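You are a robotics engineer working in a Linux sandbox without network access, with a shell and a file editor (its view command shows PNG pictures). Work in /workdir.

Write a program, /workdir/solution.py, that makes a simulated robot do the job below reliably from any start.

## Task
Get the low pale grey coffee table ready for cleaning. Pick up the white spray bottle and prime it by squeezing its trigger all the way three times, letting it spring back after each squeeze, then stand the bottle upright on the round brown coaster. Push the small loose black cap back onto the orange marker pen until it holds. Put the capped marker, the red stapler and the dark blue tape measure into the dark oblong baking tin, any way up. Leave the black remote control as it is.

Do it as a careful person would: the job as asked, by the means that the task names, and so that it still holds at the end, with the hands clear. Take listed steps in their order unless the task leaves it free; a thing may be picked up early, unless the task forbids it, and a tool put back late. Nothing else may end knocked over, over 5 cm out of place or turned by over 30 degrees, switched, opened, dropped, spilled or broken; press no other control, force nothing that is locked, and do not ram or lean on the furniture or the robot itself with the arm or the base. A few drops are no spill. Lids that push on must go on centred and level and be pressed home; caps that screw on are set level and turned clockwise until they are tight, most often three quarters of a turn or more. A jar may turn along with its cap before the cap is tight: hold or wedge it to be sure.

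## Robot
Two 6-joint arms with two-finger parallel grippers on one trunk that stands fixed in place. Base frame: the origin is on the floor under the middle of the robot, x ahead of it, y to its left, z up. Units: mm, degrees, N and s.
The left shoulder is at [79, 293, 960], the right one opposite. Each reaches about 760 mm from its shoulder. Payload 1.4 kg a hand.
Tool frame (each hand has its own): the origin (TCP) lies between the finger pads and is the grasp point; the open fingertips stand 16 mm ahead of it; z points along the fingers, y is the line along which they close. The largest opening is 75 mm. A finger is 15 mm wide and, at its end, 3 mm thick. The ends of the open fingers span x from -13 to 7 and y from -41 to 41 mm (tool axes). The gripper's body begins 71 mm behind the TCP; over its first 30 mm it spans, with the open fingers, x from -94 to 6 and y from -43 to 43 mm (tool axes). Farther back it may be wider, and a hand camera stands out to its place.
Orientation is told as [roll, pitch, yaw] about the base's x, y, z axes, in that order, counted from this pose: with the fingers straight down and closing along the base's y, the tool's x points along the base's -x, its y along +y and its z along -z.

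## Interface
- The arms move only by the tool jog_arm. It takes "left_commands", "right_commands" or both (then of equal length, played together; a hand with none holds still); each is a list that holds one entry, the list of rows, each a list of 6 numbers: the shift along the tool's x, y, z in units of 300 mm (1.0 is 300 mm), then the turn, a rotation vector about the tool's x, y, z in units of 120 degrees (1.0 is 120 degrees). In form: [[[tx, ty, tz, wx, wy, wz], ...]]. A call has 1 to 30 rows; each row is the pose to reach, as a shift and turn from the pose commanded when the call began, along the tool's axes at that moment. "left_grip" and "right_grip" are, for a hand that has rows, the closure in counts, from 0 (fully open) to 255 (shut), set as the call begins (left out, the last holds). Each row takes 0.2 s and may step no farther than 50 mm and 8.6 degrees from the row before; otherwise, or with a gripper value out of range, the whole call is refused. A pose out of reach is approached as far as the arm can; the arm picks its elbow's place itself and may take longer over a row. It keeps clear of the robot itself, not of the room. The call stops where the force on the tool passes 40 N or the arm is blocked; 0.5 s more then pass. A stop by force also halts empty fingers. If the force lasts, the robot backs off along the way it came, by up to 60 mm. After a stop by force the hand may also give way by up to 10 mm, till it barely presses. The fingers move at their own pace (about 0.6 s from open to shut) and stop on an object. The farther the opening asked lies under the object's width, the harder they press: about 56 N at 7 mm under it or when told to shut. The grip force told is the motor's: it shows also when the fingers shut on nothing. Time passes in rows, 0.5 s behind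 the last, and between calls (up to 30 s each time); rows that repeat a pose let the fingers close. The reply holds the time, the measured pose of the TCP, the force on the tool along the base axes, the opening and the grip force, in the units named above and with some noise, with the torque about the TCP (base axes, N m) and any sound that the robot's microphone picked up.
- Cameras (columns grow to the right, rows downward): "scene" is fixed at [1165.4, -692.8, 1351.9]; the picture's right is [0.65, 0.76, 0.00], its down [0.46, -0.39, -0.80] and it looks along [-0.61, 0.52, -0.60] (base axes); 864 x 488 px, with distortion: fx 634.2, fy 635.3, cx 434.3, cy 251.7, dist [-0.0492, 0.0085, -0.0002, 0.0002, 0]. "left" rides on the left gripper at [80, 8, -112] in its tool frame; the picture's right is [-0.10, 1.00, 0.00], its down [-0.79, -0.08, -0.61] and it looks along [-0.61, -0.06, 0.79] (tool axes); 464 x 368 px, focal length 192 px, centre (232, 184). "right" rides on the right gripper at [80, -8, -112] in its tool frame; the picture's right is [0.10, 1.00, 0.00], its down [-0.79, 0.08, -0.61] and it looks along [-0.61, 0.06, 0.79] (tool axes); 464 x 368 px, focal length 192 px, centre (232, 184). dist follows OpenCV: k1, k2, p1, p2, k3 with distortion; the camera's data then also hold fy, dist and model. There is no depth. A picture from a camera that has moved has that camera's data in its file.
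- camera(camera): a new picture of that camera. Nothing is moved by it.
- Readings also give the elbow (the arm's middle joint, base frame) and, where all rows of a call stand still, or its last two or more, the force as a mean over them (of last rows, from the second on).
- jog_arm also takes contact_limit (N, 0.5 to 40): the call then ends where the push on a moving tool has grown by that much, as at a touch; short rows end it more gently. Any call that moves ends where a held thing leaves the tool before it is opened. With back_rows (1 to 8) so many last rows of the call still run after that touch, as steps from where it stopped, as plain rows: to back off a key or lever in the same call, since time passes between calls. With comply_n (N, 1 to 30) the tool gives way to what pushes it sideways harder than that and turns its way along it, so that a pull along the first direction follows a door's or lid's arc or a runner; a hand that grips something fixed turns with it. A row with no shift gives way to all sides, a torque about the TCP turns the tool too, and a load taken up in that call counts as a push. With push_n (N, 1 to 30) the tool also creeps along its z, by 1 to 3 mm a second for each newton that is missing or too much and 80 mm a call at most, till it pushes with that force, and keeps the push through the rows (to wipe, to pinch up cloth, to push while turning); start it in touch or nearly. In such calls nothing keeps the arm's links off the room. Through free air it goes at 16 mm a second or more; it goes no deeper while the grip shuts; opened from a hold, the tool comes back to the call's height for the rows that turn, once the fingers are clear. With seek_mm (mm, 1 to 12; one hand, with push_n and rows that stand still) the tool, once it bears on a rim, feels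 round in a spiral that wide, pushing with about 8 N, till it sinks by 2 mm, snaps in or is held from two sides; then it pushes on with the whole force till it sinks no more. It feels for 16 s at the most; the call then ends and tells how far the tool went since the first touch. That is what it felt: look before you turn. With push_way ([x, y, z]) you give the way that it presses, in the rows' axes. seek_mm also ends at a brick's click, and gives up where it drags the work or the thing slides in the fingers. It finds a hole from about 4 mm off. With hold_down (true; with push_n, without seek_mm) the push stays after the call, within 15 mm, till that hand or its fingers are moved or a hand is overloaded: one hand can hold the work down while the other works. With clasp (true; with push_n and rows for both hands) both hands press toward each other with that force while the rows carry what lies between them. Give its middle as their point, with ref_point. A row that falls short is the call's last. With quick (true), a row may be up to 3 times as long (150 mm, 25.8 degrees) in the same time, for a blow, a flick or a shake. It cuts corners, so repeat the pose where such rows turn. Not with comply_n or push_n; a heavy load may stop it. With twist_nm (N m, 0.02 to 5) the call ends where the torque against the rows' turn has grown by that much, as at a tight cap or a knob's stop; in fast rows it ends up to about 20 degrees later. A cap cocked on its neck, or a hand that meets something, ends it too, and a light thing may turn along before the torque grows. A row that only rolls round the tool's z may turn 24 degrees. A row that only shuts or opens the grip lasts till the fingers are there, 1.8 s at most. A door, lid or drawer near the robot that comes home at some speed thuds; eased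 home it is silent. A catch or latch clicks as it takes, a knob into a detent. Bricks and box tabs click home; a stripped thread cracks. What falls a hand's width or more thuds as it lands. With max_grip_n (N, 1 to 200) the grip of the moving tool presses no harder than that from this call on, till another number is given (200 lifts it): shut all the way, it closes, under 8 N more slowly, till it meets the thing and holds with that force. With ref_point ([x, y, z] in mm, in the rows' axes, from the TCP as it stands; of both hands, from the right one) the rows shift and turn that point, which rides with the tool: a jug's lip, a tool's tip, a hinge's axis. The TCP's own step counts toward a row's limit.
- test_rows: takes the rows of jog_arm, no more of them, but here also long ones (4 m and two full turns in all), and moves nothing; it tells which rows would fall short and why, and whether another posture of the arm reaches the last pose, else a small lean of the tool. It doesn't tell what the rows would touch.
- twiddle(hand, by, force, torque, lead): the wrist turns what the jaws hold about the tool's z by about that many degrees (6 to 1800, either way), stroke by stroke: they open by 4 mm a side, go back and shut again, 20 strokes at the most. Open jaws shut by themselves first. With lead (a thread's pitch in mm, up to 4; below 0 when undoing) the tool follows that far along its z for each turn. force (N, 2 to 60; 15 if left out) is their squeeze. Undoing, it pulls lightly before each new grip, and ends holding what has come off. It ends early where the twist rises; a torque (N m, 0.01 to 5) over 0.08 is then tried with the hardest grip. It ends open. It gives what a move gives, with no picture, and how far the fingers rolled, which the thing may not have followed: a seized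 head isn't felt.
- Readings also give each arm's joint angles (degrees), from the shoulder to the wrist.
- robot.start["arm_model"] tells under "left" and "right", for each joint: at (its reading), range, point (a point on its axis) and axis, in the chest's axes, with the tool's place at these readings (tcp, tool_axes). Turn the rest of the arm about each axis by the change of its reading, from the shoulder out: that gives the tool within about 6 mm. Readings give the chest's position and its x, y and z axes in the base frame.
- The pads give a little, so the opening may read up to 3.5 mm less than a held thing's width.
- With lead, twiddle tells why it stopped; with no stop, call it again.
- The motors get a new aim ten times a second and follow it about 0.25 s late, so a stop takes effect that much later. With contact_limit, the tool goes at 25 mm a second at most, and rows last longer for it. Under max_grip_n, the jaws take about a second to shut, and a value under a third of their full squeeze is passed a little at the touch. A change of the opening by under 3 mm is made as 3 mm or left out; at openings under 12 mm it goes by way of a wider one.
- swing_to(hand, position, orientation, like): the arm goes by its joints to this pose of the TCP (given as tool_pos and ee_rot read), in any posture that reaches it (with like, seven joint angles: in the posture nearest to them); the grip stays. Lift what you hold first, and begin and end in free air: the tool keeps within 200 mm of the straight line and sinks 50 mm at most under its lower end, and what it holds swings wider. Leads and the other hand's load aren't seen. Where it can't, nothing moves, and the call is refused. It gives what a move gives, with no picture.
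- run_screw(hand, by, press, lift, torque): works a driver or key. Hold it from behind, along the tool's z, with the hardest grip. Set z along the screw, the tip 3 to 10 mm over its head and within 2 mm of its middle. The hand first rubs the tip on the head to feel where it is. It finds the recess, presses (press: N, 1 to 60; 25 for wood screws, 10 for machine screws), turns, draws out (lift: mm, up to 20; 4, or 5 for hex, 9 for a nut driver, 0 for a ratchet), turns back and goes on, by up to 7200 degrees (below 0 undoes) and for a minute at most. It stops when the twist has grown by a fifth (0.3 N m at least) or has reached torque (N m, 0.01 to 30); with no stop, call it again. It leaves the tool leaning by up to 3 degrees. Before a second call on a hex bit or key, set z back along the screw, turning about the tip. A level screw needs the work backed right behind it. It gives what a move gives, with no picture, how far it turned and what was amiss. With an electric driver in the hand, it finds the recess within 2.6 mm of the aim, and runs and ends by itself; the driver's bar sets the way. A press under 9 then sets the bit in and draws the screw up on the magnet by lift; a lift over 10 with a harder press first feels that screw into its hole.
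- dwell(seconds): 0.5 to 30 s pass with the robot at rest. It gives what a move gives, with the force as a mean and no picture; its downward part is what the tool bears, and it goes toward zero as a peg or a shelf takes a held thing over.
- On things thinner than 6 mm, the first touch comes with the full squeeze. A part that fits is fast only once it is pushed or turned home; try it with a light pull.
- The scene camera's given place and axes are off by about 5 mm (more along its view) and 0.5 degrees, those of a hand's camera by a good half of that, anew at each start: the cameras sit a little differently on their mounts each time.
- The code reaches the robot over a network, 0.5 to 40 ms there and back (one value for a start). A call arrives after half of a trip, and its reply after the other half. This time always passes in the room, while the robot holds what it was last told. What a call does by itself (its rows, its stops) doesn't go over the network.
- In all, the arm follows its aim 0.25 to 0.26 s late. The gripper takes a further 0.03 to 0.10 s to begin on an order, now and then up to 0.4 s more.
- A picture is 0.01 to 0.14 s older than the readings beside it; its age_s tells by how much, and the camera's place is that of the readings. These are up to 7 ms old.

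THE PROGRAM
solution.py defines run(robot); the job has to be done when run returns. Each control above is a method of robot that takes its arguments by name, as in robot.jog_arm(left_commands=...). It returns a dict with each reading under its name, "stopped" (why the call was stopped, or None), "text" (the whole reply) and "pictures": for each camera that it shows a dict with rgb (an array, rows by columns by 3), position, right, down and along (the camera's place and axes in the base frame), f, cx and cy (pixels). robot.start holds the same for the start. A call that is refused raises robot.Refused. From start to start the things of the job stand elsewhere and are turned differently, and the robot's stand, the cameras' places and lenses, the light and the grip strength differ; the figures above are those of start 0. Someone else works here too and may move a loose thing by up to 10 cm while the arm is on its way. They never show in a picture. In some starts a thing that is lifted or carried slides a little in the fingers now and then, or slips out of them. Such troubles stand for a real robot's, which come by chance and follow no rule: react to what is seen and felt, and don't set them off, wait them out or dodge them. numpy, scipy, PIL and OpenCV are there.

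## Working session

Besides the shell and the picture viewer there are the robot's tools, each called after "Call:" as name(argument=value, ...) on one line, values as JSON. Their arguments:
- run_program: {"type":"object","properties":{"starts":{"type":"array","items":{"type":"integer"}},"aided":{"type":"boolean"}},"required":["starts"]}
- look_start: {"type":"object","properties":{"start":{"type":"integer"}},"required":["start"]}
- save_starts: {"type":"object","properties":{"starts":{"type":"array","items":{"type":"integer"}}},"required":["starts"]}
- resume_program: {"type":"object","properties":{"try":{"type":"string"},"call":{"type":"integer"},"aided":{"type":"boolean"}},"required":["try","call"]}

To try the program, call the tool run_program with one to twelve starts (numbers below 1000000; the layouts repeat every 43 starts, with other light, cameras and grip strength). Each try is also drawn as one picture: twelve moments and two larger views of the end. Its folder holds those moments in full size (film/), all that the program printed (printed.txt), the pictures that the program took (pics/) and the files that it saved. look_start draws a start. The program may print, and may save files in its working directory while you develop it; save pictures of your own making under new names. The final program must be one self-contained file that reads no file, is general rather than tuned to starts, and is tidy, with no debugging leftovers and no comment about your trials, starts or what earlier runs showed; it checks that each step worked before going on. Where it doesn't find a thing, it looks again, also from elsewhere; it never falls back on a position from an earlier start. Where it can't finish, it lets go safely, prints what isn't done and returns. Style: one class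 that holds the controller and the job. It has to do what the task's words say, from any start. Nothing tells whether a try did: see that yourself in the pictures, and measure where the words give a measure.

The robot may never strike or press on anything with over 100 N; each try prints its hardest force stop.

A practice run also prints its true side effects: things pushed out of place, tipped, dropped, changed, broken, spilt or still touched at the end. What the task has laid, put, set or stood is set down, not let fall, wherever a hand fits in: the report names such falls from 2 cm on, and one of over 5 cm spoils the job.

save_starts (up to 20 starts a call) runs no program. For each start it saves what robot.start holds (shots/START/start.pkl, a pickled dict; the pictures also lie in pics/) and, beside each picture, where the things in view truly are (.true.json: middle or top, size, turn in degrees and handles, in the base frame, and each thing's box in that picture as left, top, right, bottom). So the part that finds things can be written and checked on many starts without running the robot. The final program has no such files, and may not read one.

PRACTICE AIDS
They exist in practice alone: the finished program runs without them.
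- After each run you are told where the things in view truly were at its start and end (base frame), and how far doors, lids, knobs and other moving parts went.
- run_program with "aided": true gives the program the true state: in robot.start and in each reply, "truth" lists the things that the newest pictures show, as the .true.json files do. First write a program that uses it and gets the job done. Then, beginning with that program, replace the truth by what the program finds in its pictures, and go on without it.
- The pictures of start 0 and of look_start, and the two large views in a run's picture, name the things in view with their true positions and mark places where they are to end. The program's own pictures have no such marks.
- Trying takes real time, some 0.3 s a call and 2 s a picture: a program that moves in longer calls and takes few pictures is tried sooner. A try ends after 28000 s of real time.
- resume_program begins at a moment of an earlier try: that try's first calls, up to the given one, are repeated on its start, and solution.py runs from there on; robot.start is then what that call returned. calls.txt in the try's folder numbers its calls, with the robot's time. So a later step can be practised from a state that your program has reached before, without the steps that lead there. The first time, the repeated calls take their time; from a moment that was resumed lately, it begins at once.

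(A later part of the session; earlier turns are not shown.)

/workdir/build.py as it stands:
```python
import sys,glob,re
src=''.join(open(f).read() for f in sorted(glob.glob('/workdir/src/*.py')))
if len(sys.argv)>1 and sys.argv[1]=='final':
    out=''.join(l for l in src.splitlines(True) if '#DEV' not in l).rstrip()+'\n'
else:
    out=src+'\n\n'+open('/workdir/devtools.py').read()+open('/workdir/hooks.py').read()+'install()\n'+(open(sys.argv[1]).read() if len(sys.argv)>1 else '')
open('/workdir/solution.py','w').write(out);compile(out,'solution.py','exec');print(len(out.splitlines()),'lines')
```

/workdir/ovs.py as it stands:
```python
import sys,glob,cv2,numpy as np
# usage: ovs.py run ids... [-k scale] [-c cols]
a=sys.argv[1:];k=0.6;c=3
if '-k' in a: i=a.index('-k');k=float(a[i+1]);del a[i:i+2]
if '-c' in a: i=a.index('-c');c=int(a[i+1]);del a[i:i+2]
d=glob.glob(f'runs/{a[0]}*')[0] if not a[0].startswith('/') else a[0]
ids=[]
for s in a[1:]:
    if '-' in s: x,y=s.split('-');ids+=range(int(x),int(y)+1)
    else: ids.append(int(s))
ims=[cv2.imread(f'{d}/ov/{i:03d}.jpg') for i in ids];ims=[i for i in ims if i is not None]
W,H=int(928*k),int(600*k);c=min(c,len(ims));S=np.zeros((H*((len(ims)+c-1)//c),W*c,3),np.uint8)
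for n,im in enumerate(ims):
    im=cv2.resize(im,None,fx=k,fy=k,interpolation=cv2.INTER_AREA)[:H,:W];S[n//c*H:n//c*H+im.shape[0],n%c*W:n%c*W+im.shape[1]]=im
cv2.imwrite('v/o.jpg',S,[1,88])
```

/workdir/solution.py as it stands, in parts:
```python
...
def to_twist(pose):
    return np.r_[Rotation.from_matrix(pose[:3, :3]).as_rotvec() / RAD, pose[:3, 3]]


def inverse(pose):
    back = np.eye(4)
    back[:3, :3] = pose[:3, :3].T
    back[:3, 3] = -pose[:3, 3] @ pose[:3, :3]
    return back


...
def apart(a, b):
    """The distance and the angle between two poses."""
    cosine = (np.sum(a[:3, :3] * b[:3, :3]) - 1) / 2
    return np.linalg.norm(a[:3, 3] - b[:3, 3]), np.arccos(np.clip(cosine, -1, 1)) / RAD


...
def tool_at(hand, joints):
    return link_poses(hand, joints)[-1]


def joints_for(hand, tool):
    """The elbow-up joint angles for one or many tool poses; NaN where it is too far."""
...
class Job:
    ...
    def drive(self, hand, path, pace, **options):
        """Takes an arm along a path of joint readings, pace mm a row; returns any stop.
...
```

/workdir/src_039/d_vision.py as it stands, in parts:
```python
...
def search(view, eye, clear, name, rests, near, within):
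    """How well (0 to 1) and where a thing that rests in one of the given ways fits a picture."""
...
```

```bash
cd /workdir; cat src/i_cap*; awk '$1+0>360 && $1+0<425' runs/039_start69/log.txt | grep -v " match " | cut -c1-260 | head -70
```

```text
    # The pen: one hand holds its butt, the other the cap, and they meet in the air.

    def fetch_pen_and_cap(self):
        """Gets the two into different hands; returns the pen's hand and the cap's."""
        def by(name, wanted):
            def purpose(hand, grip, _):
                """The cap must not hide the nib from its hand's camera. The pen's
                nib had best point to the camera's side, and stand well out."""
                sideways, _, forward, place = grip.pose[2]
                if hand != wanted:
                    return np.inf
                if name == "cap":
                    hiding = abs(0.58 * sideways - 0.81 * forward)
                    deep = np.linalg.norm(grip.pose[:2, 3]) < 5.5
                    return 0.6 * ramp(hiding, 0.5, 0.85) if deep and hiding < 0.88 else np.inf
                if sideways > 0:
                    out = 45 * forward - place
                    stands_out = out > 8 and place < -5 and forward > -0.55
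                    return 1.5 * ramp(out, 35, 8) if stands_out else np.inf
                return 1.5 if place < -32 and forward > -0.1 else np.inf

            return purpose

        def cost(name, hand):
            holder = self.things[name].holder
            if holder:
                return min(by(name, hand)(holder, self.hold(holder), 0), 25)
            return min(self.best_take(name, by(name, hand))[0], 15 if name == "cap" else 10)

        self.locate("pen", "cap")
        hand = min(SIDE, key=lambda hand: (
            cost("pen", hand) + cost("cap", OTHER[hand]) + 3 * self.arms[hand].pen_tries))
        self.arms[hand].pen_tries += 1
        purposes = {"pen": by("pen", hand), "cap": by("cap", OTHER[hand])}
        for name, purpose in purposes.items():
            if not self.serves(name, purpose):
                self.ready(name, purpose)
        for name, purpose in purposes.items():
            self.fetch(name, purpose)
        if not self.serves("pen", purposes["pen"]):
            raise RuntimeError("the pen sits badly in the fingers")
        return hand, OTHER[hand]

    def blindness(self, postures, obstacles):
        """How badly (0 to 1) the scene camera would show the cap's mouth at given joint
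        readings: it should look across the view of the cap's hand, with nothing in line."""
        hand, eye = self.things["cap"].holder, self.eye("scene")[:3, 3]
        tool = self.links(hand, postures[hand])[6]
        mouth = tool @ self.things["cap"].pose @ shift(z=-15.5)
        ray = solid(None, *(eye + way * (mouth[:3, 3] - eye) + np.r_[np.eye(3), [-np.ones(3)]] / 9
                            for way in (0.5, 1.4)))
        arms = [part for hand, joints in postures.items()
                for part in arm_shape(self.links(hand, joints), 14)]
        sideways = unit(np.cross(mouth[:3, 2], mouth[:3, 3] - eye))
        across = np.linalg.norm(np.cross(sideways, tool[:3, 1]))
        return max(ramp(gap([ray], arms + obstacles, 6), 6, 0), ramp(across, 0.7, 0.2))

    def plan_mating(self, hand, other):
        """The joint readings of both arms with the cap home, where they can press it hard."""
        frames = np.tile(np.eye(4), (9000, 1, 1))
        frames[:, :3, :3] = Rotation.random(len(frames), self.random).as_matrix()
        frames[:, :3, 3] = self.random.uniform([270, -200, 580], [540, 200, 820], (len(frames), 3))
        spins, obstacles = turn(Z, range(0, 360, 15)), self.obstacles(*SIDE)

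        def postures(hand, middle, sign):
            """For each frame of the cap's mouth: a cost; joints there, drawn back, their give."""
            where, tools = np.repeat(frames, len(spins), axis=0), spins @ self.hold(hand).pose
            joints, drawn = (
                self.readings_for(hand, (frames[:, None] @ shift(z=z) @ tools).reshape(-1, 4, 4))
                for z in (middle, middle + 60 * (sign < 0)))
            give = yielding(link_poses(hand, joints), where[:, :3, 3], sign * where[:, :3, 2])
            costs = (sum(strain(hand, near) for near in (joints, drawn, joints + MOST_PUSH * give))
                     + self.distrust(hand, joints)
                     + 0.3 * RAD * (give**2 * STIFFNESS).sum(axis=1) + (joints[:, 4] / 70) ** 4)
            costs = np.where(np.isfinite(costs), costs, np.inf).reshape(len(frames), -1)
            picks = costs.argmin(axis=1) + len(spins) * np.arange(len(frames))
            return costs.min(axis=1), np.stack([joints, drawn, give], axis=1)[picks]

        def judge(*sides):
            sides = dict(zip((hand, other), sides))
            if any(self.room(hand, joints, 14, obstacles, self.load(hand)) < 30
                   for hand, side in sides.items() for joints in side[:2]):
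                return np.inf
            halfway = {hand: (side[0] + side[1]) / 2 for hand, side in sides.items()}
            cost = 1.5 * self.blindness(halfway, obstacles)
            for force in range(0, MOST_PUSH + 1, 2):
                aims = {hand: side[0] + force * side[2] for hand, side in sides.items()}
                if self.leeway(aims) < 8:
                    return np.inf if force < 18 else cost + (MOST_PUSH + 2 - force) / 3
            return cost

        pen_costs, pen_sides = postures(hand, -MOUTH, 1)
        cap_costs, cap_sides = postures(other, 15.5, -1)
        costs = pen_costs + cap_costs + self.outlying(frames[:, :2, 3]) / 40 + frames[:, 2, 3] / 300
        cost, pen_side, cap_side = cheapest(zip(costs, pen_sides, cap_sides), judge, 1500, 80)
        LOG('mating plan', round(cost,2), pen_side is not None and (self.blindness({hand: pen_side[0], other: (cap_side[0]+cap_side[1])/2}, obstacles), pen_side[0], cap_side[0]))  #DEV
        if cost == np.inf:
            LOG('NOPATH', self.hold(hand).pose[2].round(2), self.hold(other).pose[2].round(2), np.isfinite(costs).sum())  #DEV
            self.empty_hands()
            raise RuntimeError("no place to cap the pen")
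        return pen_side[0], cap_side[0]

    def home(self):
        """Where the cap's mouth is to go, as the cap's hand last saw the pen."""
        return self.pose("pen") @ self.tip @ shift(z=MOUTH)

    def seating(self):
        """How far the cap's mouth is to the side of its home on the pen, and short of it."""
        x, y, z = carry(inverse(self.home()) @ self.pose("cap"), -15.5 * Z)
        return np.hypot(x, y), z

    def in_line(self, short, tool):
        """The pose nearest to a given one at which the cap's tool holds it in line with the pen."""
        home, held = self.home(), self.things["cap"].pose
        spin = heading((inverse(home) @ tool @ held)[:2, 0])
        return home @ shift(z=15.5 + short) @ turn(Z, spin) @ inverse(held)

    def draw_cap_back(self, short):
        """Takes the cap along the pen's axis till its mouth is so far short of home."""
        hand, way = self.things["cap"].holder, (short - self.seating()[1]) * self.pose("pen")[:3, 2]
        self.line(hand, shift(*way) @ self.tool(hand), 5)

    def sight_tip(self, camera):
        """Looks along the cap at the pen's tip, trusting little else on where that is sideways."""
        view = self.picture(camera)
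        seen = "pen" in self.study(view)
        _, eye, clear = self.sight(view, "pen")
        fit = fit_shape(view, PEN_TIP, inverse(eye) @ self.pose("pen"),
                        np.diag([3, 3, 0, 4, 4, 1.5]) ** 2, clear, "pen")
        LOG('tip', fit and (round(fit.quality,2), round(fit.shown,2), round(fit.surprise,1), fit.twist.round(1)))  #DEV
        self.tip = from_twist(fit.twist) if is_sound(fit) else np.eye(4)
        SHOW(self, view)  #DEV
        return seen or is_sound(fit)

    def face_off(self, hand, other):
        """Brings pen and cap to where they are to meet, still well apart."""
        pen_joints, cap_joints = self.plan_mating(hand, other)
        self.tip = np.eye(4)
        self.make_way(other, pen_joints, 130)
        self.move(hand, pen_joints)
        self.check_load(hand)
        self.move(other, self.in_line(60, self.links(other, cap_joints)[6]))
        self.check_load(other)

    def line_up(self, hand, other):
        """Brings the cap's mouth just in front of the nib."""
        misses = 0
        for short in (36, 26, 25, 24, 24, 24, 24):
            self.loosen("pen")
            self.loosen("cap")
            for camera in ("scene", hand):
                self.look(camera)
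            seen = self.sight_tip(other)
            aside, away = self.seating()
            LOG('line up', seen, round(aside,1), round(away,1))  #DEV
            misses += not seen
            if misses > 2:
                raise self.mishap(other, "the pen doesn't show in front of the cap")
            if seen and aside < 1.6 and away < 28:
                break
            self.line(other, self.in_line(short if seen else 40, self.tool(other)), 5)

    def presser(self, hand, other):
        """A function that presses cap and pen together with some forces in turn, and
        leans the cap by some angles meanwhile (both in the pen's axes).

        It commands the joints as far beyond home as they give under each force.
        """
        home, tool = self.home(), self.in_line(0, self.tool(other))
        rim, rest, sag = home @ shift(z=9), self.aim(hand), self.arms[other].sag
        gives = {arm: np.array([yielding(self.links(arm), home[:3, 3], sign * way)
                                for way in home[:3, :3].T])
                 for arm, sign in ((hand, 1), (other, -1))}

        def bear(forces, leans=(0 * Z,)):
            tools = np.array([rim @ from_twist(np.r_[lean, 0 * Z]) @ inverse(rim) @ tool
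                              for lean in leans])
            leaning = self.readings_for(other, tools)
            leaning[np.isnan(leaning).any(axis=1)] = self.joints(other)
            rests = {hand: rest, other: leaning + sag}
            return self.send({arm: tool_at(arm, rests[arm] + forces @ gives[arm]) for arm in rests})

        return bear

    def feel_in(self, bear):
        """Leans the cap and draws its rim across the pen's nose, one way after
        another, till it slips over; returns whether it did."""
        stopped, rows = bear(np.outer(np.linspace(0, 1.5, 4), Z)), range(1, 21)
        side = np.interp(rows, [0, 4, 6, 12, 16, 19], [0, -2, -2, 2, 2, 0])
        lean = np.interp(rows, [0, 5, 12, 17], [0, 6, 6, 0])
        push = np.interp(rows, [0, 2, 12, 17], [1, 0, 0.3, 2.5])
        for stroke in range(7):
            if stroke:
                way = turn(Z, 137 * stroke)[:3, 0]
                stopped = bear(np.outer(side, way) + np.outer(push, Z),
                               np.outer(lean, np.cross(Z, way)))
            aside, away = self.seating()
            LOG('seat', stroke, np.round(self.seating(),1))  #DEV
            if stopped or aside > 9 or away > 21:
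                break
            if away <= ENTERED + stroke / 2:
                return aside < 7
        return False

    def press_home(self, hand, other):
        """Slides the cap over the nib and presses ever harder, rocking it so that it doesn't jam.

        Returns whether it snapped on and then stands a light pull.
        """
        sag = self.arms[other].sag
        for short in (19, 13, 6):
            self.line(other, self.in_line(short, self.tool(other)), 3)
            self.arms[other].sag = sag
            LOG('slide', np.round(self.seating(),1))  #DEV
        bear, push, self.heard = self.presser(hand, other), FIRST_PUSH, ""
        entered = self.feel_in(bear)
        while (entered and push < MOST_PUSH and "snap" not in self.heard
               and self.seating()[0] < 9 + push / 10):
            rocking = ramp(push, 3, 9) * np.interp(range(10), [-1, 1, 7, 9], [0, 3.5, 3.5, 0])
            leans = rocking[:, None] * turn(Z, 45 * np.arange(10) + 40 * push)[:, :3, 0]
            try:
                if bear(np.outer(push + np.minimum(range(1, 11), 3), Z), leans):
                    return "snap" in self.heard
            except RuntimeError as trouble:
                self.troubles.append(str(trouble))
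                break
            push += 3
            LOG('push', push, np.round(self.seating(),1))  #DEV
        bear(np.outer(np.linspace(push, 0, push // 2 + 2), Z))
        if "snap" not in self.heard:
            return False
        slack = self.seating()[1]
        bear(np.outer([-1, -2, -3, -3], Z))
        LOG('pull', round(slack,1), np.round(self.seating(),1))  #DEV
        holds = self.seating()[1] < slack + 8
        bear(np.outer([-2, -1, 0], Z))
        return holds

    def cap_pen(self):
        if "marker" in self.things:
            return
        hand, other = self.fetch_pen_and_cap()
        self.face_off(hand, other)
        CHECK(self, 'faced')  #DEV
        for miss in (0, 4, -4, 0):
            self.line_up(hand, other)
            # Pictures tell least along the view of the cap's hand, so a retry aims off that way.
            unsure = np.cross(Z, (inverse(self.home()) @ self.tool(other))[:3, 1])
            self.tip = self.tip @ shift(*miss * unsure)
            if self.press_home(hand, other):
                break
            self.draw_cap_back(36)
        else:
            mishap = self.mishap(other, "the cap doesn't hold")
            if self.arms[other].rest:
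                # Pictures don't show which end of a fallen cap is open.
                self.things["cap"].pose = self.things["cap"].pose @ turn(X, 180)
            elif self.troubles.count(str(mishap)) % 2:
                self.empty_hands()
            raise mishap
        self.register("marker", self.things["pen"].pose, np.zeros((6, 6)), hand)
        del self.things["pen"], self.things["cap"]
        self.arms[hand].held, self.arms[other].held = "marker", None
        self.set_grip(other, 36)
        self.glide(other, self.tool(other) @ shift(z=-50), 10)
        self.loosen("marker")
        self.look(other)

 360.4 slide [ 2.4 12.8]
 362.0 slide [1.6 6.3]
 363.3 seat 0 [ 3.9 -2.1]
 365.8 push 6 [  4.7 -15.5]
 368.4 push 9 [  5.2 -17.1]
 370.9 push 12 [  5.4 -18.5]
 373.5 push 15 [  6.2 -19.4]
 376.0 push 18 [  6.4 -22.1]
 378.6 push 21 [  6.2 -25. ]
 381.1 push 24 [  5.3 -26.5]
 383.7 push 27 [  2.1 -29.6]
 386.2 push 30 [  3.4 -32.3]
 393.7 PIC 117 scene
 393.7 nib 0.0 0.35
 393.7 PIC 118 left
 393.7 tip None
 393.7 PIC 119 right
 393.7 line up False 14.3 -15.3
 398.1 PIC 120 scene
 398.1 nib 0.02 0.35
 398.1 PIC 121 left
 398.1 tip None
 398.1 PIC 122 right
 398.1 line up False 13.0 -13.1
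 401.0 STOP stopped in row 9 (right hand): the force on the tool passed its limit at 40 N (the readings are from after the stop); the commanded pose is now the measured one []
 401.0 PIC 123 scene
 401.0 nib 0.0 0.35
 401.0 PIC 124 left
 401.0 tip None
 401.0 PIC 125 right
 401.0 line up False 10.5 -18.1
 401.0 TROUBLE the pen doesn't show in front of the cap [('cap_pen', 2245), ('line_up', 2157)]
 408.5 PIC 126 scene
 408.5 mating plan 5.38 (1.0, array([ -2.57,  96.72,  72.34,  56.91,  26.86, -82.29]), array([ 43.81,  84.57, 113.75, -69.46, -22.57,  92.05]))
 422.1 nib -0.01 0.34
 422.1 PIC 127 scene
 422.1 PIC 128 left
 422.1 right hand would fall short: row 5, 6, 7, 8 (row 5: the arm would meet the robot's body; short by 15.0 mm and 3.0 degrees; no clear posture reaches the last pose from here; it does with the tool turned by [-12.0, 9.0, -1.0] degrees about the base axes)
 422.1 TROUBLE the arm can't follow its path [('cap_pen', 2242), ('face_off', 2141), ('move', 1307), ('drive', 1195), ('send', 1164)]
 422.1 PIC 129 scene
 422.1 mating plan 5.36 (1.0, array([  8.26,  92.95,  76.49,  58.72,  20.45, -89.5 ]), array([ 43.35,  97.03,  87.79, -63.56, -35.59,  98.08]))
```

```bash
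cd /workdir; cat src/b_arm* | sed -n 1,200p; sed -n '318,372p' runs/039_start69/calls.txt | tr '\n' ';'
```

```text
# The arms. Joints: base yaw, shoulder, elbow and wrist pitch, wrist yaw, roll.

SIDE = {"left": 1, "right": -1}
OTHER = {"left": "right", "right": "left"}
LINKS = [((0, 0, 0), 2), ((20, 0, 0), 1), ((0, 0, 264), 1),
         ((-60, 0, 245), 1), ((0, 0, 74), 0), ((0, 0, 0), 2)]
WRIST_TO_TCP = np.array([44, 0, 166.3])
LOWEST = np.array([-110, -84, 23, -85, -83, -115])
HIGHEST = np.array([110, 119, 165, 85, 83, 115])
STIFFNESS = np.array([80, 80, 80, 10, 10, 10]) * 1000 * RAD  # N mm a degree
MOST_SAG = np.array([1, 4, 4, 12, 8, 3])
FINGERS_DOWN = turn(Y, 180)


def arm_base(hand):
    return np.array([60, 300 * SIDE[hand], 960.0])


def link_poses(hand, joints):
    """The poses of the six links, and last of the tool, for one or many postures."""
    poses = [shift(*arm_base(hand))]
    for (offset, axis), angle in zip(LINKS, joints.T):
        poses.append(poses[-1] @ shift(*offset) @ turn((X, Y, Z)[axis], angle))
    return poses[1:] + [poses[-1] @ shift(*WRIST_TO_TCP)]


def tool_at(hand, joints):
    return link_poses(hand, joints)[-1]


def joints_for(hand, tool):
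    """The elbow-up joint angles for one or many tool poses; NaN where it is too far."""
    x, y, z = (tool[..., :3, 3] - tool[..., :3, :3] @ WRIST_TO_TCP - arm_base(hand)).T
    yaw = np.arctan2(y, x)
    ahead = np.cos(yaw) * tool[..., 0, :3].T + np.sin(yaw) * tool[..., 1, :3].T
    aside = np.cos(yaw) * tool[..., 1, :3].T - np.sin(yaw) * tool[..., 0, :3].T
    pitch = np.arctan2(ahead[2], tool[..., 2, 2])
    out, up = np.hypot(x, y) - 20 - 74 * np.sin(pitch), z - 74 * np.cos(pitch)
    upper, fore = 264, np.hypot(60, 245)
    cosine = (out**2 + up**2 - upper**2 - fore**2) / (2 * upper * fore)
    bend = np.arccos(np.where(abs(cosine) > 1, np.nan, cosine))
    shoulder = np.arctan2(out, up) - np.arctan2(fore * np.sin(bend), upper + fore * cosine)
    elbow = bend + np.arctan2(60, 245)
    return wrap(np.array([yaw, shoulder, elbow, pitch - shoulder - elbow,
                          np.arcsin(np.clip(-aside[2], -1, 1)),
                          np.arctan2(aside[0], aside[1])]).T / RAD)


def yielding(links, point, force):
    """How many degrees the soft joints give under a force at a point."""
    torques = [np.sum(np.cross(point - link[..., :3, 3], force) * link[..., :3, axis], axis=-1)
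               for link, (_, axis) in zip(links, LINKS)]
    return np.array(torques).T / STIFFNESS


def friction(links):
    """How many degrees the joints trail their command; the more, the farther the arm is out."""
    out = np.linalg.norm((links[5] - links[0])[:2, 3]) / 400
    growth = np.array([0, 0.47, 0.37, 0.36, 0, 0])
    return np.maximum([0.14, 0.27, -0.14, -0.2, 0.27, 0.2] + out * growth, 0.05)


def aimed(point, yaw, tilt, roll=0):
    """A tool pose whose fingers are raised by a tilt from straight down toward a yaw."""
    return shift(*point) @ turn(Z, yaw) @ turn(Y, 180 - tilt) @ turn(Z, roll)


def parked(hand):
    """The joints of an arm that waits, high up and out at its side."""
    return np.array([30 * SIDE[hand], 20, 115, 25, 0, 0])


def travel(a, b):
    """Roughly how far the hand goes between two sets of joint angles."""
    return np.linalg.norm((a - b) * [7, 8, 6, 4, 3, 1.5], axis=-1)


def strain(hand, joints):
    """How awkward postures are: 0 while no joint is near its end, infinite at an end.

    A nearly straight elbow follows its commands badly, and a low one may meet the trunk.
    """
    yaw, shoulder = joints[..., 0] * RAD, joints[..., 1] * RAD
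    ahead = (20 + 264 * np.sin(shoulder)) * np.cos(np.minimum(SIDE[hand] * yaw, 0))
    elbow = np.maximum((ahead - 150) / 2, 88 - joints[..., 1])
    spare = np.concatenate([np.minimum(joints - LOWEST, HIGHEST - joints), elbow[..., None]],
                           axis=-1)
    costs = ramp(spare, 20, 0) ** 2
    costs[..., 2] += 3 * ramp(joints[..., 2], 52, 23) ** 2
    return np.where(spare > 2, costs, np.inf).sum(axis=-1)


318 368.4 s jog_arm;319 368.4 s test_rows;320 370.9 s jog_arm;321 370.9 s test_rows;322 373.5 s jog_arm;323 373.5 s test_rows;324 376.0 s jog_arm;325 376.1 s test_rows;326 378.6 s jog_arm;327 378.6 s test_rows;328 381.1 s jog_arm;329 381.1 s test_rows;330 383.7 s jog_arm;331 383.7 s test_rows;332 386.2 s jog_arm;333 386.2 s test_rows;334 390.2 s jog_arm;335 390.2 s test_rows;336 393.7 s jog_arm;337 393.7 s camera;338 393.9 s camera;339 394.1 s camera;340 394.2 s test_rows;341 398.1 s jog_arm;342 398.1 s camera;343 398.3 s camera;344 398.5 s camera;345 398.7 s test_rows;346 401.0 s jog_arm;347 401.0 s camera;348 401.1 s camera;349 401.3 s camera;350 401.4 s test_rows;351 406.3 s jog_arm;352 406.4 s test_rows;353 408.5 s jog_arm;354 408.5 s camera;355 413.1 s swing_to;356 415.3 s test_rows;357 417.6 s jog_arm;358 417.7 s test_rows;359 422.1 s jog_arm;360 422.1 s camera;361 422.1 s camera;362 422.5 s test_rows;363 422.5 s camera;364 426.6 s test_rows;365 428.0 s jog_arm;366 428.1 s test_rows;367 431.4 s jog_arm;368 431.4 s camera;369 431.5 s camera;370 431.8 s test_rows;371 434.3 s jog_arm;372 434.3 s camera;
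```

```bash
cd /workdir; python build.py >/dev/null; timeout 100 python - <<'E'
import json, numpy as np
import solution as S
np.set_printoptions(precision=1, suppress=True, linewidth=220)
prev=None
for l in open('runs/039_start69/drive.txt'):
    h,held,p0,p1,aim,j,way,y,t=json.loads(l)
    if h=='left' and 250<t<600:
        A=S.tool_at(h,np.array(aim)); G=S.tool_at(h,np.array(j))
        D=G@S.inverse(A)
        if t<400: prev=A; print(round(t),'aim',np.array(aim),'got',np.array(j)); continue
        print(round(t),'D',S.to_twist(D),'at old pose', S.apart(D@prev,prev), S.joints_for(h,D@prev))
E
grep -h -E " (seat|push|pull) " runs/03[6-9]*/log.txt | awk '{print $2,$3,$4,$5,$6,$7}' | head -150 | tr '\n' ';'
```

```text
285 aim [-40.4  80.7  79.   12.1  10.2  56.6] got [-40.4  79.9  80.2  11.5  10.7  56.1]
287 aim [-40.9  89.   71.1  12.3   9.2  56.6] got [-41.1  88.1  72.2  12.   10.2  56. ]
289 aim [-41.3  93.7  65.8  12.8   9.   56.4] got [-41.7  92.7  67.7  11.7   9.8  55.9]
290 aim [-40.9  93.8  65.3  13.3   9.6  56.4] got [-41.5  93.   66.7  12.4  10.   55.9]
292 aim [-41.5  98.2  60.1  14.2   9.6  55.6] got [-41.9  96.7  62.7  12.6  10.   55.6]
295 aim [-41.5  90.7  67.1  13.3   9.6  55.7] got [-41.9  91.8  67.7  12.9  10.1  55.3]
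297 aim [-42.6  82.1  65.1  23.6   9.5  54.4] got [-43.   83.   66.3  23.   10.1  54.5]
326 aim [ 14.6  73.8 135.3 -34.9  31.5 -91.8] got [ 14.4  74.8 135.9 -35.   30.8 -91.4]
422 D [ -25.7   -4.7   -6.2  -10.8 -267.1  203. ] at old pose (93.88147268548128, 26.899528999381918) [ 11.6  73.1 138.1 -34.8  57.8 -90.3]
431 D [ -26.1   -4.3   -7.2  -22.2 -264.8  206.8] at old pose (95.43984542270323, 27.384442067780117) [ 11.3  72.8 137.5 -32.2  58.  -88.7]
443 D [ -25.3   -3.9   -7.8  -31.5 -253.6  201.7] at old pose (95.28214922793774, 26.73394223070953) [ 11.6  72.1 137.7 -30.3  57.2 -87.1]
511 D [ -25.5   -2.8   -6.6  -40.5 -257.8  204.3] at old pose (90.66955853312857, 26.454467970221206) [ 12.3  73.8 137.4 -30.5  57.1 -87.3]
517 D [ -25.9   -3.9   -6.9  -27.2 -265.9  210. ] at old pose (97.64355352822942, 27.114865929702056) [ 11.1  72.5 138.4 -33.   57.8 -89.5]
541 D [ -26.1   -3.7   -6.9  -24.8 -264.4  210.6] at old pose (94.872965184513, 27.229069102999347) [ 11.5  72.4 137.2 -30.8  57.9 -88.7]
548 D [ -26.2   -3.9   -7.3  -27.3 -265.3  209. ] at old pose (95.2918300279491, 27.51041686799917) [ 11.2  72.9 137.1 -31.5  58.1 -88.6]
575 D [ -25.9   -3.9   -6.8  -25.2 -263.8  209.6] at old pose (96.29690306224413, 27.064049892931486) [ 11.6  72.2 138.1 -31.8  57.8 -88.7]
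581 D [ -26.3   -4.1   -7.5  -26.  -264.3  209.3] at old pose (95.73279408883633, 27.65010137875752) [ 11.3  72.6 137.  -30.8  58.2 -88. ]
seat 0 [0.9 7.4]  ;seat 1 [0.8 7.3]  ;seat 2 [ 2.4 -1.3] ;push 6 [ 2.9 -2.7] ;push 9 [ 3.4 -3.5] ;push 12 [ 2.7 -5.5] ;pull -1.5 [3.8 0.3]  ;seat 0 [ 6.6 -2.7] ;push 6 [ 7. -5.6] ;push 9 [ 4.9 -6.7] ;push 12 [ 9.6 -9.6] ;pull -1.7 [10.7 1.8]  ;seat 0 [1.6 7.9]  ;seat 1 [ 1.4 -0.8] ;push 6 [ 2.1 -2.7] ;push 9 [ 2.3 -3.4] ;push 12 [ 2.2 -5. ];push 15 [ 3.7 -8. ];pull 0.0 [3.4 2.9]  ;seat 0 [1.1 1.4]  ;push 6 [1. 0.6]  ;push 9 [ 1.5 -1.1] ;push 12 [ 1.4 -2.4] ;pull 1.4 [4.8 2.8]  ;seat 0 [1.4 0.5]  ;push 6 [ 2.6 -1.9] ;push 9 [ 3.3 -3.1] ;push 12 [ 3.3 -4.8] ;push 15 [ 1.1 -7. ];pull -1.1 [6.5 4. ] ;seat 0 [0.5 0.8]  ;push 6 [ 1.2 -2. ];push 9 [ 1.2 -3.9] ;push 12 [ 1.9 -8.5] ;pull -0.9 [6. 3.2]  ;seat 0 [3.5 6.5]  ;seat 1 [ 4.2 -1.7] ;push 6 [ 4. -3.2] ;push 9 [ 4.2 -5.1] ;push 12 [ 3.9 -6.1] ;push 15 [ 4. -8.1] ;pull -3.0 [4.2 1.5]  ;seat 0 [ 0.7 -0.8] ;push 6 [ 1.6 -2.4] ;push 9 [ 2.2 -3.5] ;push 12 [ 3.8 -5.7] ;pull -0.7 [0.8 2.3]  ;seat 0 [ 4.3 16.2] ;seat 1 [ 11.8 -20.4] ;seat 0 [3.9 8.5]  ;seat 1 [ 3.4 -0.7] ;push 6 [ 3.3 -1.9] ;push 9 [ 3.4 -3.3] ;push 12 [ 2.8 -5. ];pull -1.0 [2.6 1.6]  ;seat 0 [6.6 8.5]  ;seat 1 [ 4.2 -0.4] ;push 6 [ 4.2 -2. ];push 9 [ 3.1 -2.9] ;push 12 [ 2.7 -4.9] ;pull -0.0 [3.4 1.1]  ;seat 0 [1.2 7.5]  ;seat 1 [ 1.1 -1.2] ;push 6 [ 2.9 -3.9] ;push 9 [ 2.5 -5.6] ;push 12 [ 4.1 -6.8] ;push 15 [ 3.9 -8.2] ;pull -1.8 [ 2.1 -0. ];seat 0 [1. 8.7]  ;seat 1 [ 1.7 -1.1] ;push 6 [ 2. -2.2] ;push 9 [ 2.1 -4.2] ;push 12 [ 3.1 -5.6] ;push 15 [ 7.2 -7.6] ;pull -2.1 [3.5 1.9]  ;seat 0 [0.4 9.1]  ;seat 1 [ 0.8 -0.3] ;push 6 [ 0.5 -1.4] ;push 9 [ 0.6 -1.8] ;push 12 [ 3.8 -3.9] ;push 15 [ 6.2 -6.3] ;pull -1.1 [6.2 1.2]  ;seat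 0 [ 0.9 14.6] ;seat 1 [ 15.8 -11.7] ;seat 0 [2.1 6.5]  ;seat 1 [ 7.4 -1.7] ;seat 0 [1. 7.1]  ;seat 1 [ 1. -1.9] ;push 6 [ 1.1 -3.4] ;push 9 [ 1.3 -3.9] ;push 12 [ 4.7 -6.6] ;pull -2.0 [ 2.3 -0. ];seat 0 [3.4 7.6]  ;seat 1 [ 4.1 -0.8] ;push 6 [ 4.3 -2. ];push 9 [ 3.5 -3.1] ;push 12 [ 3.8 -5.8] ;pull -0.7 [6.2 1.3]  ;seat 0 [2.9 9.7]  ;seat 1 [0.3 0.4]  ;push 6 [ 0.9 -1.3] ;push 9 [ 2.3 -3.3] ;pull 0.1 [1.5 3.4]  ;seat 0 [1.7 0.2]  ;push 6 [ 2. -1.9] ;push 9 [ 1.9 -3.7] ;push 12 [ 0.7 -5.8] ;pull -1.2 [5.5 1.6]  ;seat 0 [ 2. -1.3] ;push 6 [ 2.5 -4. ];push 9 [ 1.1 -5.2] ;push 12 [ 0.6 -8.8] ;pull -1.4 [6. 4.]  ;seat 0 [ 1.7 -0.2] ;push 6 [ 3.6 -3.2] ;push 9 [ 2.7 -4.3] ;push 12 [ 4.9 -6.7] ;pull -0.7 [3.6 2.8]  ;seat 0 [ 3.5 -0.8] ;push 6 [ 2.9 -2.7] ;push 9 [ 2. -4.] ;push 12 [ 3. -5.5] ;pull -0.5 [5.2 2.8]  ;seat 0 [4.5 8.3]  ;seat 1 [ 2.1 -0.5] ;push 6 [ 2.8 -2.3] ;push 9 [ 2.4 -3.1] ;push 12 [ 1. -4.] ;push 15 [ 2.1 -6.6] ;pull -1.7 [ 4.4 -0.2] ;seat 0 [2.3 1.9]  ;push 6 [2.8 0.2]  ;push 9 [ 3.2 -1.6] ;push 12 [ 2.4 -4. ];pull 1.5 [4.9 3.8]  ;seat 0 [ 4.4 10.1] ;seat 1 [4.7 9. ] ;seat 2 [1.4 0.5]  ;push 6 [ 1.1 -1. ];push 9 [ 0.2 -3. ];push 12 [ 2.1 -6.3] ;pull 0.0 [3. 3.2]  ;seat 0 [0.6 0.2]  ;push 6 [ 1.7 -2.6] ;push 9 [ 2.4 -3.6] ;push 12 [ 2.9 -5. ];push 15 [ 3.1 -6.4] ;push 18 [ 5. -9.3] ;pull -0.8 [3.1 2.4]  ;seat 0 [ 2.6 -1.2] ;
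```

```bash
cd /workdir; python ovs.py 039_start69 114 115 116 117 118 119 123 124 125 -k 0.75 -c 3 2>&1 | tail -2; grep -h STOP runs/*/log.txt | sed -E 's/^ *[0-9.]+ //; s/row [0-9]+/row N/; s/[0-9]+(\.[0-9]+)? (N|mm)/X \2/g' | cut -c1-260 | sort | uniq -c | sort -rn | head -20
```

```text
     14 STOP stopped in row N (right hand): the held thing left the tool; the commanded pose is now the measured one []
      3 STOP stopped in row N (left hand): the force on the tool changed by as much as was asked; the commanded pose now lies on the row's line, as far along as the tool got []
      2 STOP stopped in row N (left hand): the held thing left the tool; the commanded pose is now the measured one []
      2 STOP stopped in row N (left hand): the arm was blocked; the commanded pose is now the measured one []
      1 STOP stopped in row N (right hand): the force on the tool passed its limit at X N (the readings are from after the stop); the commanded pose is now the measured one []
      1 STOP stopped in row N (right hand): the force on the tool changed by as much as was asked; the commanded pose now lies on the row's line, as far along as the tool got []
      1 STOP stopped in row N (left hand): the arm was blocked (hand on something outside); the commanded pose is now the measured one []
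      1 STOP stopped in row N (left hand): the arm was blocked (forearm on something outside); the commanded pose is now the measured one []
      1 STOP stopped in row N (left hand): the arm was blocked (arm near the other arm); the commanded pose is now the measured one []
      1 STOP out of reach ['right hand out of reach, approached as far as the arm can: row N (row 2: the arm would meet the other arm; short by X mm and 2.0 degrees)']
      1 STOP out of reach ['left hand out of reach, approached as far as the arm can: row N (row 2: the arm would meet the other arm; short by X mm and 1.0 degrees)']
```

```bash
cd /workdir; python - <<'E'
import glob,re,collections
res=collections.defaultdict(list); bad=[]
for f in sorted(glob.glob('runs/0[23]*/log.txt')):
    cur=[]
    def flush(ok):
        global cur
        if cur:
            if ok:
                for p,a,z in cur: res[p].append(z)
            else: bad.append((f.split('/')[1],cur))
        cur=[]
    for l in open(f):
        m=re.search(r' push (\d+) \[\s*(\S+)\s+(\S+?)\s*\]',l)
        if m: cur.append((int(m[1]),float(m[2]),float(m[3])))
        elif ' pull ' in l: flush(True)
        elif ' seat 0' in l or 'CHECKPOINT' in l: flush(False)
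    flush(False)
for p in sorted(res): print(p,len(res[p]),sorted(res[p])[:6])
for b in bad: print(b)
E
```

```text
6 81 [-5.7, -5.6, -5.1, -5.1, -4.6, -4.4]
9 81 [-6.7, -6.6, -6.5, -6.4, -6.2, -6.1]
12 80 [-9.6, -8.8, -8.8, -8.7, -8.5, -8.2]
15 42 [-10.9, -9.3, -9.3, -9.2, -8.7, -8.6]
18 16 [-11.0, -10.8, -9.6, -9.4, -9.3, -9.0]
21 4 [-10.1, -3.5, -3.2, -1.1]
24 4 [-16.0, -11.3, -4.1, -3.1]
27 2 [-5.5, -3.6]
30 2 [-6.0, -4.8]
('026_start20', [(6, 5.5, 2.5), (9, 5.5, 1.6), (12, 5.4, 0.5), (15, 4.5, -0.4), (18, 4.7, -1.5), (21, 4.5, -2.2), (24, 3.8, -3.6), (27, 4.5, -4.1), (30, 11.2, 9.4)])
('026_start20', [(6, 5.7, 2.0), (9, 5.8, 1.2), (12, 5.6, -0.6), (15, 5.9, -1.0), (18, 5.9, -1.9), (21, 5.9, -2.9), (24, 5.5, -3.9), (27, 6.5, -5.0), (30, 15.0, 7.2)])
('026_start3', [(6, 1.7, 4.7), (9, 2.5, 2.8), (12, 3.1, 2.1), (15, 3.6, 0.6), (18, 3.7, -0.4), (21, 4.2, -2.3), (24, 4.7, -5.8), (27, 87.1, -174.1)])
('027_start20', [(6, 6.5, 0.3), (9, 7.2, -0.3), (12, 7.4, -1.9), (15, 7.2, -2.7), (18, 8.2, -4.6), (21, 8.3, -5.6), (24, 8.7, -6.0), (27, 9.6, -7.1)])
('030_start3', [(6, 7.5, -13.9), (9, 8.3, -17.2), (12, 9.7, -22.2)])
('031_start0', [(6, 2.4, -2.2), (9, 2.4, -4.6), (12, 3.7, -6.1), (15, 4.9, -7.5), (18, 5.7, -9.4), (21, 5.8, -11.4), (24, 6.5, -12.6), (27, 7.9, -14.8), (30, 9.4, -16.2)])
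('031_start0', [(6, 2.6, -3.3), (9, 2.4, -4.7), (12, 1.1, -6.4), (15, 2.1, -8.2), (18, 2.6, -10.1), (21, 2.8, -12.0), (24, 3.8, -13.8), (27, 5.2, -15.6)])
('031_start0', [(6, 2.9, -2.3), (9, 4.3, -5.3), (12, 5.4, -6.8), (15, 5.7, -8.6), (18, 6.5, -10.8), (21, 7.3, -12.2), (24, 7.9, -13.8), (27, 8.6, -15.7)])
('031_start0', [(6, 0.5, -2.1), (9, 0.9, -3.7), (12, 0.2, -4.5), (15, 0.6, -5.6), (18, 3.1, -7.5), (21, 2.5, -7.9), (24, 3.3, -9.6), (27, 4.1, -10.7), (30, 5.7, -11.9)])
('031_start3', [(6, 10.3, -19.9)])
('031_start3', [(6, 4.7, -4.7), (9, 4.3, -6.1), (12, 5.0, -6.4), (15, 5.1, -7.2), (18, 4.9, -7.5), (21, 5.9, -8.2), (24, 7.3, -9.9)])
('035_start8', [(6, 4.0, -2.1), (9, 4.2, -4.1)])
('039_start69', [(6, 4.7, -15.5), (9, 5.2, -17.1), (12, 5.4, -18.5), (15, 6.2, -19.4), (18, 6.4, -22.1), (21, 6.2, -25.0), (24, 5.3, -26.5), (27, 2.1, -29.6), (30, 3.4, -32.3)])
```

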